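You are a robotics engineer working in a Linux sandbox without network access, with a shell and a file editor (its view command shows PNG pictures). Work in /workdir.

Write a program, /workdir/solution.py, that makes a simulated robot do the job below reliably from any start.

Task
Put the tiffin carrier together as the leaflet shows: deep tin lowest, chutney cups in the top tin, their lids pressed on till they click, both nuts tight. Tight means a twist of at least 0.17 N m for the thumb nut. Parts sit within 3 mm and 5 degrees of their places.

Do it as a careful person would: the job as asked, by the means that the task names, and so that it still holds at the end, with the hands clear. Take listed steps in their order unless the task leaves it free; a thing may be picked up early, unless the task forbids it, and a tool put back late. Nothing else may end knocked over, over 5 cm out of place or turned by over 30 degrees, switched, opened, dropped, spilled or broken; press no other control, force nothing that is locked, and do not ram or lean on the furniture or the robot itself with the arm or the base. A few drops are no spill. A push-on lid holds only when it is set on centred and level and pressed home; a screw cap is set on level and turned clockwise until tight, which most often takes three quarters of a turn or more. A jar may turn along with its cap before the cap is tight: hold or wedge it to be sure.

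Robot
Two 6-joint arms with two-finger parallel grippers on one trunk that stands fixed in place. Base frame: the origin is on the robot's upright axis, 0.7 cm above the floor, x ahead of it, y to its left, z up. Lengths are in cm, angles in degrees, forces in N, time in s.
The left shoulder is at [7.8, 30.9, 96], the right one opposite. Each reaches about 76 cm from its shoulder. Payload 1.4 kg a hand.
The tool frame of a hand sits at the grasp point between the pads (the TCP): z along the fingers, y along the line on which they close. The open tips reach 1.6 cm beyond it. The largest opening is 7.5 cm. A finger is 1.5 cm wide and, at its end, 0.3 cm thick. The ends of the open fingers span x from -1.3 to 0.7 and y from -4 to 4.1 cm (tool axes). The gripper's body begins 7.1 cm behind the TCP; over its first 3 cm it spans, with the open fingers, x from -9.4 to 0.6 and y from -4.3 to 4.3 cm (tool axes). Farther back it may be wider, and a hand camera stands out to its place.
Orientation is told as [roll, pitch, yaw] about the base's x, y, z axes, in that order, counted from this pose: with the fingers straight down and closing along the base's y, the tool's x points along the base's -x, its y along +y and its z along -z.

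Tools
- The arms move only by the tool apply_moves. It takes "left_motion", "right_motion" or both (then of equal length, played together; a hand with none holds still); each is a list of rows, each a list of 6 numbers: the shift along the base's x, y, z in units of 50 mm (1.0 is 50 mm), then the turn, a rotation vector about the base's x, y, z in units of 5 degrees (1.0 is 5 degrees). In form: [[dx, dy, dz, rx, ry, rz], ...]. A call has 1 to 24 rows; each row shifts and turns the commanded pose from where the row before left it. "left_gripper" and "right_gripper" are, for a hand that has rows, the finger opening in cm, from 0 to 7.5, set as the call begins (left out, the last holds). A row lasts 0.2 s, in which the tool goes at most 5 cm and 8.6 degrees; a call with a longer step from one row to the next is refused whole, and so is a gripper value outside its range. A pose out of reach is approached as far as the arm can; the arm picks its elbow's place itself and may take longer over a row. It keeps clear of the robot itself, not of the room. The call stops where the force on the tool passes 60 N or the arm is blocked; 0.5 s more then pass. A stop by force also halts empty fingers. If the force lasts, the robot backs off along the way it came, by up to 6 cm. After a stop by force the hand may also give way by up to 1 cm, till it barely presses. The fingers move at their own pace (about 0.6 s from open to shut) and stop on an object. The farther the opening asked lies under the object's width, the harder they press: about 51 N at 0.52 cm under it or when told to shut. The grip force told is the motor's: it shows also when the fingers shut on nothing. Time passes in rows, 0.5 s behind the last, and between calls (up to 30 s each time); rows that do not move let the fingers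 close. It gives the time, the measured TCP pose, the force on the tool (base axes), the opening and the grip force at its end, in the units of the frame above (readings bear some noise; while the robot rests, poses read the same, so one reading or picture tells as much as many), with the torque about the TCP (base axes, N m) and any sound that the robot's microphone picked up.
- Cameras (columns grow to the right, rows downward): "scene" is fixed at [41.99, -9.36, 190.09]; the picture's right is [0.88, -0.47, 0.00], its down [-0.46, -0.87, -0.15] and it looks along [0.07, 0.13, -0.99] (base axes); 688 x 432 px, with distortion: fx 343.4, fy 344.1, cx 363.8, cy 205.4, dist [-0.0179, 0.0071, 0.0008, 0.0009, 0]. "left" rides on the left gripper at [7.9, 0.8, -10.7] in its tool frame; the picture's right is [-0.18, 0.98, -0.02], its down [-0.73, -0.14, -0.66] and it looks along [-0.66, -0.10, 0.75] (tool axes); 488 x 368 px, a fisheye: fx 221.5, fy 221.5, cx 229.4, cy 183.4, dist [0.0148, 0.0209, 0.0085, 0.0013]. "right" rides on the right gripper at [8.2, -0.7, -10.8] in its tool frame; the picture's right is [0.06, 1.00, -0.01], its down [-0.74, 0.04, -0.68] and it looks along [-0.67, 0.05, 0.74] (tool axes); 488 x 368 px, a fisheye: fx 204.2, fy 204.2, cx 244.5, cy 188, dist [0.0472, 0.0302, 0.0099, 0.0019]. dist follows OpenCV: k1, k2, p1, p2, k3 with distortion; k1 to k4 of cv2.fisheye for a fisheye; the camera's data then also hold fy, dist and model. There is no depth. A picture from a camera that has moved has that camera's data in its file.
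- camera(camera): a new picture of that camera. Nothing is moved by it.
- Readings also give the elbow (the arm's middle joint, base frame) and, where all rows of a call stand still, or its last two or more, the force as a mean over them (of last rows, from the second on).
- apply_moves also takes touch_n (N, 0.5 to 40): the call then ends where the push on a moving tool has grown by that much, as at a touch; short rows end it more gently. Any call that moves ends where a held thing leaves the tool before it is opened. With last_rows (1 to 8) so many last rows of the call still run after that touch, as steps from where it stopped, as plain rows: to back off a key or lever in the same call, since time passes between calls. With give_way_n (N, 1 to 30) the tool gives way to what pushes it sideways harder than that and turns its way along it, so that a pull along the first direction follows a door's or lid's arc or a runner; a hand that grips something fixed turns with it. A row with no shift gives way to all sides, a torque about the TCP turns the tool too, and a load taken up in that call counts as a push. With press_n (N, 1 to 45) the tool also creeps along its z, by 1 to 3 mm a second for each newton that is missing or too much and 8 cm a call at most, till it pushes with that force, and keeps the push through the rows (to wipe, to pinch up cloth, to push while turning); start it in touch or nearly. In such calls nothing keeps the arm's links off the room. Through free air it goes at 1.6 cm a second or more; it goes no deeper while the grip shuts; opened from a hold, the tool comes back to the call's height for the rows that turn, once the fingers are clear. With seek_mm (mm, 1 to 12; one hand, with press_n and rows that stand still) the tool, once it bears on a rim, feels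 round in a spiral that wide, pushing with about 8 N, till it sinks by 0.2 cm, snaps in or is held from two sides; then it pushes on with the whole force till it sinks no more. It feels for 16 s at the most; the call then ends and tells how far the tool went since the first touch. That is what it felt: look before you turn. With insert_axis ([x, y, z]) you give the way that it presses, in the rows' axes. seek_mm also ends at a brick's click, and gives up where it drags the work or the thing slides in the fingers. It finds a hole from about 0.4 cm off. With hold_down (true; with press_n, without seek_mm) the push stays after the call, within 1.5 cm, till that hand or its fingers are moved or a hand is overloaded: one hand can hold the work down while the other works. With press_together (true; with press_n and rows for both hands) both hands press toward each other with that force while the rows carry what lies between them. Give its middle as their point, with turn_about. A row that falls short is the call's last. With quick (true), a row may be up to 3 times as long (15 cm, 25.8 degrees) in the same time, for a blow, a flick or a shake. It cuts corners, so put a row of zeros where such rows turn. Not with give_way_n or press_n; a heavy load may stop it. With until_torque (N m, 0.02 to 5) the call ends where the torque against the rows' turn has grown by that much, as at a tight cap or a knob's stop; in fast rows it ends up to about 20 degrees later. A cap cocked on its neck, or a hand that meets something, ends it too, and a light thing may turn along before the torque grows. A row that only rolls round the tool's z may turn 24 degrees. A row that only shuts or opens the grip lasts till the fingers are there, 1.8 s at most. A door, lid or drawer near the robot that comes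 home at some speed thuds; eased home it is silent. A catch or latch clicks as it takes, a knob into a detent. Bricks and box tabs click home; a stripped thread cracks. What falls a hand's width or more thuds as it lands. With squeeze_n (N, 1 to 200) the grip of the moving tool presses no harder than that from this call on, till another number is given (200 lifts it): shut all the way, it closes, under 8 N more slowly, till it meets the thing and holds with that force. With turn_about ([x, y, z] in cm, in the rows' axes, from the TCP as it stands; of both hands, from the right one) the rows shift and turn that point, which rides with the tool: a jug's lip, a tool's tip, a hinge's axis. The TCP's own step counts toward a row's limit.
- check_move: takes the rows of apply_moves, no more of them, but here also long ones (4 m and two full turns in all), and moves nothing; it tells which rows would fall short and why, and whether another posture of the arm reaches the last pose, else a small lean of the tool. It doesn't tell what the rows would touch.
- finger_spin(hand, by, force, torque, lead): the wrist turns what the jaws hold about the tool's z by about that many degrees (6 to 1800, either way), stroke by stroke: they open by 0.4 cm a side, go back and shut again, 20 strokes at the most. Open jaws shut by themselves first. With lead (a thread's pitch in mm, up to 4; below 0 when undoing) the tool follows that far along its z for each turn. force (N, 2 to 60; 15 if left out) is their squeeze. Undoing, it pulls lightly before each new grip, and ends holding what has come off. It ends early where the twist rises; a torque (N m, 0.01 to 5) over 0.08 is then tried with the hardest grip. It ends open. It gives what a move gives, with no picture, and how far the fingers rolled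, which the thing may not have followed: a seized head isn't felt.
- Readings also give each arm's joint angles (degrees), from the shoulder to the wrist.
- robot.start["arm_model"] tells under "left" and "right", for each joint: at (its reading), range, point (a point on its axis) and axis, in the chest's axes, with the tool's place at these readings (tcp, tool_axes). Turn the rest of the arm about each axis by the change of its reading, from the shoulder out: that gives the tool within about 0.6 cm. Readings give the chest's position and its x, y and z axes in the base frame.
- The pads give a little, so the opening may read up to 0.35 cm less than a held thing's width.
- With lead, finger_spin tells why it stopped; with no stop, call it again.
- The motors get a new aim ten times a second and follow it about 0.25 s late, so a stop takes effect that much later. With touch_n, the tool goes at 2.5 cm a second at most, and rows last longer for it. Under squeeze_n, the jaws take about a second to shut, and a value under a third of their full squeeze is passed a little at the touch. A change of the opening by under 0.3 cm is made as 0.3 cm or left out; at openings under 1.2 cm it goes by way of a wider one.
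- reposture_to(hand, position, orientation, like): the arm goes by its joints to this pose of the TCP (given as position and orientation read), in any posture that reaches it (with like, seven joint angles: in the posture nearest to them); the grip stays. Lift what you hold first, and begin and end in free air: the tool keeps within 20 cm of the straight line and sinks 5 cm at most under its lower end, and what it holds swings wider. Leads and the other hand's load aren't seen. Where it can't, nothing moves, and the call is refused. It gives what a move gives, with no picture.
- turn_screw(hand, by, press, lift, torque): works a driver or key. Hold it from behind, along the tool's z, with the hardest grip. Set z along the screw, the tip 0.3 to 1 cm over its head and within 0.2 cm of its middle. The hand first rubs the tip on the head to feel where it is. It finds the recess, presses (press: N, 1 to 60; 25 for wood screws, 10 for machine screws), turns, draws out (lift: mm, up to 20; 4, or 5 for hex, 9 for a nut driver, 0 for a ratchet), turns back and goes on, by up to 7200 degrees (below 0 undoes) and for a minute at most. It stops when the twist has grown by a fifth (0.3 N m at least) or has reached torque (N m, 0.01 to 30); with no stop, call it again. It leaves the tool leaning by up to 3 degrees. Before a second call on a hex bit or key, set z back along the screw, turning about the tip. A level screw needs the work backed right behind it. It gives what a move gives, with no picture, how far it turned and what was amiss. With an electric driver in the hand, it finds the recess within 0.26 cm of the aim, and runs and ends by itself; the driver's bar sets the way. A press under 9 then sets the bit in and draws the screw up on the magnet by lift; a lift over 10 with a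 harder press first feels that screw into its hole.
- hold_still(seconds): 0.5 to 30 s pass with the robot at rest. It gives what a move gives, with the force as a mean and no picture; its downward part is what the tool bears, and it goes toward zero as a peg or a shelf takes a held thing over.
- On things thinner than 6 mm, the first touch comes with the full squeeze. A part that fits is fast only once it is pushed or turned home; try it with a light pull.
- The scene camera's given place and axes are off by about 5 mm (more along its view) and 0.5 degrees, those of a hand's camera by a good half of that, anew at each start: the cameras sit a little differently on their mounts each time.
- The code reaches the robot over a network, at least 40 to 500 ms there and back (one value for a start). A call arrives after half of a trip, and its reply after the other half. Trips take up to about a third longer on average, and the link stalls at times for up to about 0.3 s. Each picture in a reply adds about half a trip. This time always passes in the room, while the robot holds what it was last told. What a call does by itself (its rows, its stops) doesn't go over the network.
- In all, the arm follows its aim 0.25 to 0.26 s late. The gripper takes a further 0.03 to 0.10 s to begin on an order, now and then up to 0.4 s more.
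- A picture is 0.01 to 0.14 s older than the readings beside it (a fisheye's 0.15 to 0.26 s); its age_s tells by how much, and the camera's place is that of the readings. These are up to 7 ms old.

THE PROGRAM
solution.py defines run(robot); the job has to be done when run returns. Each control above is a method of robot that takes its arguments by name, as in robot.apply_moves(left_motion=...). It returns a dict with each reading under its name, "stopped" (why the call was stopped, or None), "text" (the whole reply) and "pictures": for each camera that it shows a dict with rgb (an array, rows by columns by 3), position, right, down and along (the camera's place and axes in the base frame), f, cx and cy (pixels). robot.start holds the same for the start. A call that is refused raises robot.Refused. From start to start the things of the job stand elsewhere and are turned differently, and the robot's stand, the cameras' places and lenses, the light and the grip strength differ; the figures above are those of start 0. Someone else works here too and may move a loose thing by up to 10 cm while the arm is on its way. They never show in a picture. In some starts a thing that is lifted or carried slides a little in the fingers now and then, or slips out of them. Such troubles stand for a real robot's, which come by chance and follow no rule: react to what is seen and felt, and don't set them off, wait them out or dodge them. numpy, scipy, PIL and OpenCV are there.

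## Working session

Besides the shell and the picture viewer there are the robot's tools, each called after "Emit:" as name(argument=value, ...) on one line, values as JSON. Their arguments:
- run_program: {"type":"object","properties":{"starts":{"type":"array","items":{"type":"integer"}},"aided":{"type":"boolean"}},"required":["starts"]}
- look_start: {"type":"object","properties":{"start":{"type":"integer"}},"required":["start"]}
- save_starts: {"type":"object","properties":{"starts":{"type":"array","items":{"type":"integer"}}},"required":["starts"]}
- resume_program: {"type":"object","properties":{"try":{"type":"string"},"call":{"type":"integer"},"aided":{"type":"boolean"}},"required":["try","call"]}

Start 0 reads:
time_s: 0.0
left_position: [28.59, 43.24, 95.52]
left_orientation: [0.7, 0.1, 0.2]
left_ft_force: [0.5, -0.4, 0.7]
left_moment: [0.0, 0.01, -0.03]
left_width: 7.5
left_grip_force: 0.0
left_joint angles: [-25.8, 6.3, 0.0, 103.6, 69.9, 90.6, -25.6]
left_elbow: [10.4, 32.12, 122.21]
right_position: [34.12, -19.82, 95.59]
right_orientation: [0.3, 0.2, -0.1]
right_ft_force: [-0.3, 0.7, -0.3]
right_moment: [0.0, 0.01, 0.02]
right_width: 7.5
right_grip_force: 0.0
right_joint angles: [17.2, 15.2, 0.0, 92.8, 72.0, 89.7, 17.3]
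right_elbow: [14.5, -27.4, 121.52]
chest position: [-0.0, -0.0, 96.01]
chest axes: [[1.0, 0.0, 0.0], [0.0, 1.0, 0.0], [0.0, 0.0, 1.0]]
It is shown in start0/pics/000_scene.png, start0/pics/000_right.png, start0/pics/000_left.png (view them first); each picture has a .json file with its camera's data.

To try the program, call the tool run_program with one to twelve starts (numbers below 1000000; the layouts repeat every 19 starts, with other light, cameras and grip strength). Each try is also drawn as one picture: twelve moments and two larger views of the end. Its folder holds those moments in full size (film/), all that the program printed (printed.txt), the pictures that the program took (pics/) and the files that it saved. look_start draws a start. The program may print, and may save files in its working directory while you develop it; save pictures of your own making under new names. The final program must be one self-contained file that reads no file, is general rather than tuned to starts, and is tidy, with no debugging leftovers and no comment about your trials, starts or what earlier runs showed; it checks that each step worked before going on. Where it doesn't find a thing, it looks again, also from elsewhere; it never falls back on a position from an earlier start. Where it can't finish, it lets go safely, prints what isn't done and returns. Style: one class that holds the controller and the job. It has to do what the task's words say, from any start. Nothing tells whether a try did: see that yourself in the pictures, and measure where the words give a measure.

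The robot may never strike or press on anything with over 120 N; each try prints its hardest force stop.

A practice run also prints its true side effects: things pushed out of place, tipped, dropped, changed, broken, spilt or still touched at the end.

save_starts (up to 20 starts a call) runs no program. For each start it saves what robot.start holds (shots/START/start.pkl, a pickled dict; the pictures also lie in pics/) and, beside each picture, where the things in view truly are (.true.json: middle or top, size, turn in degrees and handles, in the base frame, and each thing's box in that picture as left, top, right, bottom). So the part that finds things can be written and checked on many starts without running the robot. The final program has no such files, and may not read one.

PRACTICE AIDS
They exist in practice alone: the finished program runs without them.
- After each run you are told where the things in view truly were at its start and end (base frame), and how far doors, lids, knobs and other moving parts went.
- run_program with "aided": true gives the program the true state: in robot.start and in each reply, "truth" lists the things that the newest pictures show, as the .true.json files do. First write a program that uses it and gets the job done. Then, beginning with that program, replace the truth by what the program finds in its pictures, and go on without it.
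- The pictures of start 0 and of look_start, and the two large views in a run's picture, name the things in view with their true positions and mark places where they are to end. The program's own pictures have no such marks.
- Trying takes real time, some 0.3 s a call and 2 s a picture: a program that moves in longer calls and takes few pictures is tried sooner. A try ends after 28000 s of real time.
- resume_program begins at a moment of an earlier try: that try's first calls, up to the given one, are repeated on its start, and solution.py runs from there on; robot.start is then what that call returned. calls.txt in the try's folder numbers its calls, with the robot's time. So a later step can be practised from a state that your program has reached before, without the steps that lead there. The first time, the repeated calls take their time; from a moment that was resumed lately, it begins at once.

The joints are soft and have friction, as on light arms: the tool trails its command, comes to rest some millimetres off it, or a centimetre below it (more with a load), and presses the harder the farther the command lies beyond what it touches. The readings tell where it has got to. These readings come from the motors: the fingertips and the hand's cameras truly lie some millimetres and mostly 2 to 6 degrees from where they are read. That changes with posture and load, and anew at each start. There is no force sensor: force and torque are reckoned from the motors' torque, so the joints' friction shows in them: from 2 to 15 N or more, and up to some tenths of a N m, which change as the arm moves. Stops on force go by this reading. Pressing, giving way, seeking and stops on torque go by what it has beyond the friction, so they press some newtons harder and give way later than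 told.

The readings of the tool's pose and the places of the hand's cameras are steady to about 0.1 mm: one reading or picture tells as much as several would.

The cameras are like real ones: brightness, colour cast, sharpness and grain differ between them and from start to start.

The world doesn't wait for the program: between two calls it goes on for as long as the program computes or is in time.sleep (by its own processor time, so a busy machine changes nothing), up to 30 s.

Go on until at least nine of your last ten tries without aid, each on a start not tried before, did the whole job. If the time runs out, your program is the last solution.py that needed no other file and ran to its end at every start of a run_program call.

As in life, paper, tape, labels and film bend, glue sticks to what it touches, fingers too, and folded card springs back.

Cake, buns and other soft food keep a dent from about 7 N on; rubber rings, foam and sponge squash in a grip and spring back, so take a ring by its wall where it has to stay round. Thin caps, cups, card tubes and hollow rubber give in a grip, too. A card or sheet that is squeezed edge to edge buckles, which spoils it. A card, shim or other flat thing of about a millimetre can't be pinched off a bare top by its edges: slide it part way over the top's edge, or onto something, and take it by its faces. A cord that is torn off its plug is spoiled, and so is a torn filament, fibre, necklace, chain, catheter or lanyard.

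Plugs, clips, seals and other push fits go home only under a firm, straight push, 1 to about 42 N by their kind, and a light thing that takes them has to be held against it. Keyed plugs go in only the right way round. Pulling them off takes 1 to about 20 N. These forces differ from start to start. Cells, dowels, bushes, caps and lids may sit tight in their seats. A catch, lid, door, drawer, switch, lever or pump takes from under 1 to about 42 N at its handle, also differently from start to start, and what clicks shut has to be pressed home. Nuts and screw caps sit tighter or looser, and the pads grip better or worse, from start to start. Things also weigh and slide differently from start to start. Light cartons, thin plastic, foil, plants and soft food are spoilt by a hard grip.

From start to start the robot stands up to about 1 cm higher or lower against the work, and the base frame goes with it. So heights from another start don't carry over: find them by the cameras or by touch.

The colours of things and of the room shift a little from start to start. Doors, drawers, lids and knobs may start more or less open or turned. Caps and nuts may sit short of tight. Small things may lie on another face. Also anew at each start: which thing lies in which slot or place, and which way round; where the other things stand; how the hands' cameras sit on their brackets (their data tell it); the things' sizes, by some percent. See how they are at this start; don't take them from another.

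```bash
cd /workdir; ls -laR . | head -50; cat start0/pics/*.json; nproc; free -g; python3 -c "import cv2, scipy, numpy; print(cv2.__version__, scipy.__version__, numpy.__version__)"
```

```text
.:
total 16
drwxr-xr-x  4 agent agent 4096 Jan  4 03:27 .
drwxr-xr-x 22 root  root  4096 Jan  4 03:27 ..
drwxr-xr-x  2 agent agent 4096 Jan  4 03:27 pics
drwxr-xr-x  3 agent agent 4096 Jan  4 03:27 start0

./pics:
total 8
drwxr-xr-x 2 agent agent 4096 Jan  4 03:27 .
drwxr-xr-x 4 agent agent 4096 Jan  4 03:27 ..

./start0:
total 12
drwxr-xr-x 3 agent agent 4096 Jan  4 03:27 .
drwxr-xr-x 4 agent agent 4096 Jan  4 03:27 ..
drwxr-xr-x 2 agent agent 4096 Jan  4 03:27 pics

./start0/pics:
total 904
drwxr-xr-x 2 agent agent   4096 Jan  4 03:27 .
drwxr-xr-x 3 agent agent   4096 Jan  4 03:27 ..
-rw-r--r-- 1 agent agent    270 Jan  1  1970 000_left.json
-rw-r--r-- 1 agent agent 230978 Jan  1  1970 000_left.png
-rw-r--r-- 1 agent agent    271 Jan  1  1970 000_right.json
-rw-r--r-- 1 agent agent 251895 Jan  1  1970 000_right.png
-rw-r--r-- 1 agent agent    274 Jan  1  1970 000_scene.json
-rw-r--r-- 1 agent agent 417098 Jan  1  1970 000_scene.png
{"position": [20.82, 43.82, 106.16], "right": [0.1732, 0.9844, 0.0317], "down": [0.7351, -0.1507, 0.661], "along": [0.6554, -0.0912, -0.7498], "f": 221.5, "cx": 229.4, "cy": 183.4, "fy": 221.5, "dist": [0.0148, 0.0209, 0.0085, 0.0013], "model": "fisheye", "age_s": 0.25}{"position": [26.03, -20.5, 106.45], "right": [-0.0576, 0.9982, 0.0162], "down": [0.7376, 0.0316, 0.6745], "along": [0.6728, 0.0507, -0.7381], "f": 204.2, "cx": 244.5, "cy": 188.0, "fy": 204.2, "dist": [0.0472, 0.0302, 0.0099, 0.0019], "model": "fisheye", "age_s": 0.172}{"position": [41.99, -9.36, 190.09], "right": [0.8826, -0.4702, 0.0], "down": [-0.4647, -0.8723, -0.1521], "along":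 [0.0715, 0.1342, -0.9884], "f": 343.4, "cx": 363.8, "cy": 205.4, "fy": 344.1, "dist": [-0.0179, 0.0071, 0.0008, 0.0009, 0], "model": "radial", "age_s": 0.049}2
               total        used        free      shared  buff/cache   available
Mem:               3           0           3           0           0           3
Swap:              0           0           0
4.12.0 1.16.1 2.3.5
```

View /workdir/start0/pics/000_scene.png

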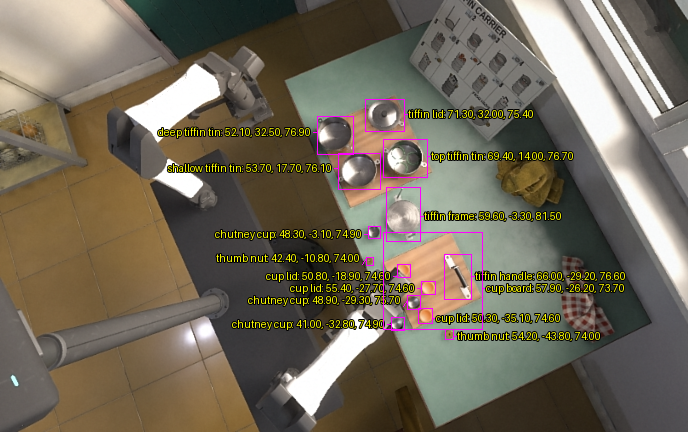

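View /workdir/start0/pics/000_right.png

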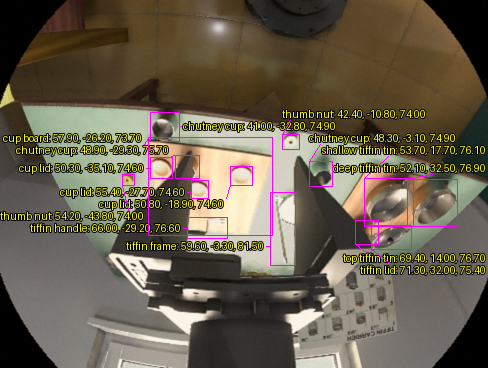

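View /workdir/start0/pics/000_left.png

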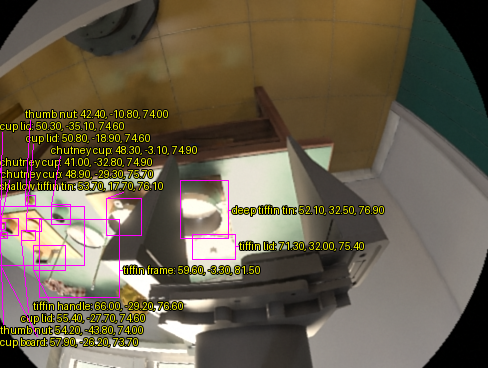

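Emit:
save_starts(starts=[0,1,2,3,4,5,6,7,8,9,10,11,12,13,14,15,16,17,18])

```text
shots/0: start.pkl, pics/000_scene.true.json, pics/000_right.true.json, pics/000_left.true.json
shots/1: start.pkl, pics/000_scene.true.json, pics/000_right.true.json, pics/000_left.true.json
shots/2: start.pkl, pics/000_scene.true.json, pics/000_right.true.json, pics/000_left.true.json
shots/3: start.pkl, pics/000_scene.true.json, pics/000_right.true.json, pics/000_left.true.json
shots/4: start.pkl, pics/000_scene.true.json, pics/000_right.true.json, pics/000_left.true.json
shots/5: start.pkl, pics/000_scene.true.json, pics/000_right.true.json, pics/000_left.true.json
shots/6: start.pkl, pics/000_scene.true.json, pics/000_right.true.json, pics/000_left.true.json
shots/7: start.pkl, pics/000_scene.true.json, pics/000_right.true.json, pics/000_left.true.json
shots/8: start.pkl, pics/000_scene.true.json, pics/000_right.true.json, pics/000_left.true.json
shots/9: start.pkl, pics/000_scene.true.json, pics/000_right.true.json, pics/000_left.true.json
shots/10: start.pkl, pics/000_scene.true.json, pics/000_right.true.json, pics/000_left.true.json
shots/11: start.pkl, pics/000_scene.true.json, pics/000_right.true.json, pics/000_left.true.json
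shots/12: start.pkl, pics/000_scene.true.json, pics/000_right.true.json, pics/000_left.true.json
shots/13: start.pkl, pics/000_scene.true.json, pics/000_right.true.json, pics/000_left.true.json
shots/14: start.pkl, pics/000_scene.true.json, pics/000_right.true.json, pics/000_left.true.json
shots/15: start.pkl, pics/000_scene.true.json, pics/000_right.true.json, pics/000_left.true.json
shots/16: start.pkl, pics/000_scene.true.json, pics/000_right.true.json, pics/000_left.true.json
shots/17: start.pkl, pics/000_scene.true.json, pics/000_right.true.json, pics/000_left.true.json
shots/18: start.pkl, pics/000_scene.true.json, pics/000_right.true.json, pics/000_left.true.json
```

```bash
cd /workdir; ls shots/0 shots/0/pics; cat shots/0/pics/000_scene.true.json; echo; python3 -c "
import pickle
s=pickle.load(open('shots/0/start.pkl','rb'))
for k,v in s.items():
    if k=='pictures':
        for c,p in v.items(): print(c,{a:(b.shape if a=='rgb' else b) for a,b in p.items()})
    else: print(k,':',v)
"
```

```text
shots/0:
pics
start.pkl

shots/0/pics:
000_left.json
000_left.png
000_left.true.json
000_right.json
000_right.png
000_right.true.json
000_scene.json
000_scene.png
000_scene.true.json
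{"time_s": 0.0, "things": [{"name": "tiffin frame", "centre": [59.6, -3.3, 81.5], "size": [16.2, 11.8, 16.2], "yaw": -103.0, "tilt": 0, "foot_top_z": [73.3, 89.6], "box": [386, 187, 420, 241]}, {"name": "deep tiffin tin", "centre": [52.1, 32.5, 76.9], "size": [15.8, 11.8, 5.7], "yaw": -72.0, "tilt": 0, "foot_top_z": [74.1, 79.8], "box": [317, 116, 353, 154]}, {"name": "shallow tiffin tin", "centre": [53.7, 17.7, 76.1], "size": [15.8, 11.8, 3.9], "yaw": -2.0, "tilt": 0, "foot_top_z": [74.1, 78.0], "box": [338, 153, 380, 189]}, {"name": "top tiffin tin", "centre": [69.4, 14.0, 76.7], "size": [15.8, 11.8, 5.1], "yaw": -49.0, "tilt": 0, "foot_top_z": [74.1, 79.2], "box": [383, 139, 427, 177]}, {"name": "tiffin lid", "centre": [71.3, 32.0, 75.4], "size": [15.8, 11.7, 2.5], "yaw": 124.0, "tilt": 0, "foot_top_z": [74.1, 76.7], "box": [365, 99, 404, 131]}, {"name": "tiffin handle", "centre": [66.0, -29.2, 76.6], "size": [16.2, 2.1, 5.0], "yaw": 89.0, "tilt": 0, "foot_top_z": [74.1, 79.1], "box": [444, 254, 471, 299]}, {"name": "chutney cup", "centre": [48.9, -29.3, 75.7], "size": [3.9, 3.9, 3.1], "yaw": 32.0, "tilt": 0, "foot_top_z": [74.1, 77.3], "box": [407, 295, 420, 309]}, {"name": "chutney cup", "centre": [41.0, -32.8, 74.9], "size": [3.9, 3.9, 3.1], "yaw": 67.0, "tilt": 0, "foot_top_z": [73.3, 76.5], "box": [391, 317, 404, 330]}, {"name": "chutney cup", "centre": [48.3, -3.1, 74.9], "size": [3.9, 3.9, 3.1], "yaw": -180.0, "tilt": 0, "foot_top_z": [73.3, 76.5], "box": [368, 226, 380, 238]}, {"name": "cup lid", "centre": [50.8, -18.9, 74.6], "size": [4.4, 4.4, 0.9], "yaw": 63.0, "tilt": 0, "foot_top_z": [74.1, 75.0], "box": [397, 264, 410, 277]}, {"name": "cup lid", "centre": [55.4, -27.7, 74.6], "size": [4.4, 4.4, 0.9], "yaw": -107.0, "tilt": 0, "foot_top_z": [74.1, 75.0],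 "box": [421, 281, 435, 294]}, {"name": "cup lid", "centre": [50.3, -35.1, 74.6], "size": [4.4, 4.4, 0.9], "yaw": 90.0, "tilt": 0, "foot_top_z": [74.1, 75.0], "box": [418, 308, 432, 323]}, {"name": "thumb nut", "centre": [42.4, -10.8, 74.0], "size": [2.5, 2.5, 1.4], "yaw": -60.0, "tilt": 0, "foot_top_z": [73.3, 74.7], "box": [366, 257, 373, 265]}, {"name": "thumb nut", "centre": [54.2, -43.8, 74.0], "size": [2.5, 2.5, 1.4], "yaw": -149.0, "tilt": 0, "foot_top_z": [73.3, 74.7], "box": [445, 329, 453, 339]}, {"name": "cup board", "centre": [57.9, -26.2, 73.7], "size": [23.8, 25.2, 0.8], "yaw": -94.0, "tilt": 0, "foot_top_z": [73.3, 74.1], "box": [383, 232, 482, 329]}]}
stopped : None
text : time_s: 0.0
left_position: [28.59, 43.24, 95.52]
left_orientation: [0.7, 0.1, 0.2]
left_ft_force: [0.5, -0.4, 0.7]
left_moment: [0.0, 0.01, -0.03]
left_width: 7.5
left_grip_force: 0.0
left_joint angles: [-25.8, 6.3, 0.0, 103.6, 69.9, 90.6, -25.6]
left_elbow: [10.4, 32.12, 122.21]
right_position: [34.12, -19.82, 95.59]
right_orientation: [0.3, 0.2, -0.1]
right_ft_force: [-0.3, 0.7, -0.3]
right_moment: [0.0, 0.01, 0.02]
right_width: 7.5
right_grip_force: 0.0
right_joint angles: [17.2, 15.2, 0.0, 92.8, 72.0, 89.7, 17.3]
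right_elbow: [14.5, -27.4, 121.52]
chest position: [-0.0, -0.0, 96.01]
chest axes: [[1.0, 0.0, 0.0], [0.0, 1.0, 0.0], [0.0, 0.0, 1.0]]
time_s : 0.0
left_position : [28.59, 43.24, 95.52]
left_orientation : [0.7, 0.1, 0.2]
left_ft_force : [0.5, -0.4, 0.7]
left_moment : [0.0, 0.01, -0.03]
left_width : 7.5
left_grip_force : 0.0
left_joint angles : [-25.8, 6.3, 0.0, 103.6, 69.9, 90.6, -25.6]
left_elbow : [10.4, 32.12, 122.21]
right_position : [34.12, -19.82, 95.59]
right_orientation : [0.3, 0.2, -0.1]
right_ft_force : [-0.3, 0.7, -0.3]
right_moment : [0.0, 0.01, 0.02]
right_width : 7.5
right_grip_force : 0.0
right_joint angles : [17.2, 15.2, 0.0, 92.8, 72.0, 89.7, 17.3]
right_elbow : [14.5, -27.4, 121.52]
chest position : [-0.0, -0.0, 96.01]
chest axes : [[1.0, 0.0, 0.0], [0.0, 1.0, 0.0], [0.0, 0.0, 1.0]]
scene {'position': array([ 41.99,  -9.36, 190.09]), 'right': array([ 0.8826, -0.4702,  0.    ]), 'down': array([-0.4647, -0.8723, -0.1521]), 'along': array([ 0.0715,  0.1342, -0.9884]), 'f': 343.4, 'cx': 363.8, 'cy': 205.4, 'fy': 344.1, 'dist': array([-0.0179,  0.0071,  0.0008,  0.0009,  0.    ]), 'model': 'radial', 'age_s': 0.049, 'rgb': (432, 688, 3)}
right {'position': array([ 26.03, -20.5 , 106.45]), 'right': array([-0.0576,  0.9982,  0.0162]), 'down': array([0.7376, 0.0316, 0.6745]), 'along': array([ 0.6728,  0.0507, -0.7381]), 'f': 204.2, 'cx': 244.5, 'cy': 188.0, 'fy': 204.2, 'dist': array([0.0472, 0.0302, 0.0099, 0.0019]), 'model': 'fisheye', 'age_s': 0.172, 'rgb': (368, 488, 3)}
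left {'position': array([ 20.82,  43.82, 106.16]), 'right': array([0.1732, 0.9844, 0.0317]), 'down': array([ 0.7351, -0.1507,  0.661 ]), 'along': array([ 0.6554, -0.0912, -0.7498]), 'f': 221.5, 'cx': 229.4, 'cy': 183.4, 'fy': 221.5, 'dist': array([0.0148, 0.0209, 0.0085, 0.0013]), 'model': 'fisheye', 'age_s': 0.25, 'rgb': (368, 488, 3)}
arm_model : {'left': {'at': [-25.79, 6.27, 0.0, 103.62, 69.88, 90.63, -25.56], 'range': [[-148.0, 173.0], [-88.0, 118.0], [0.0, 0.0], [2.0, 175.0], [-88.0, 88.0], [2.0, 178.0], [-118.0, 118.0]], 'point': [[6.0, 30.0, -4.09], [7.8, 30.87, 0.0], [7.8, 30.87, 0.0], [10.4, 32.12, 26.24], [32.98, 43.03, 23.55], [36.56, 44.77, 16.17], [33.0, 43.09, 12.62]], 'axis': [[0.0, 0.0, -1.0], [-0.435, 0.9004, 0.0], [0.0, 0.0, 0.0], [-0.435, 0.9004, 0.0], [-0.435, 0.9004, 0.0], [0.9004, 0.435, 0.0041], [0.0011, -0.0118, 0.9999]], 'slides': [False, False, False, False, False, False, False], 'tcp': [28.59, 43.23, -0.47], 'tool_axes': [[-1.0, -0.004, 0.001], [-0.004, 0.9999, 0.0118], [-0.0011, 0.0118, -0.9999]]}, 'right': {'at': [17.22, 15.24, 0.0, 92.8, 72.04, 89.71, 17.3], 'range': [[-148.0, 173.0], [-88.0, 118.0], [0.0, 0.0], [2.0, 175.0], [-88.0, 88.0], [2.0, 178.0], [-118.0, 118.0]], 'point': [[6.0, -30.0, -4.09], [7.91, -29.41, 0.0], [7.91, -29.41, 0.0], [14.54, -27.35, 25.47], [38.56, -19.91, 23.59], [42.33, -18.74, 16.18], [38.55, -19.9, 12.66]], 'axis': [[0.0, 0.0, 1.0], [-0.296, 0.9552, 0.0], [0.0, 0.0, 0.0], [-0.296, 0.9552, 0.0], [-0.296, 0.9552, 0.0], [-0.9552, -0.296, 0.0014], [-0.0028, 0.0044, -1.0]], 'slides': [False, False, False, False, False, False, False], 'tcp': [34.11, -19.83, -0.43], 'tool_axes': [[-1.0, 0.0014, 0.0028], [0.0014, 1.0, 0.0044], [-0.0028, 0.0044, -1.0]]}}
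```

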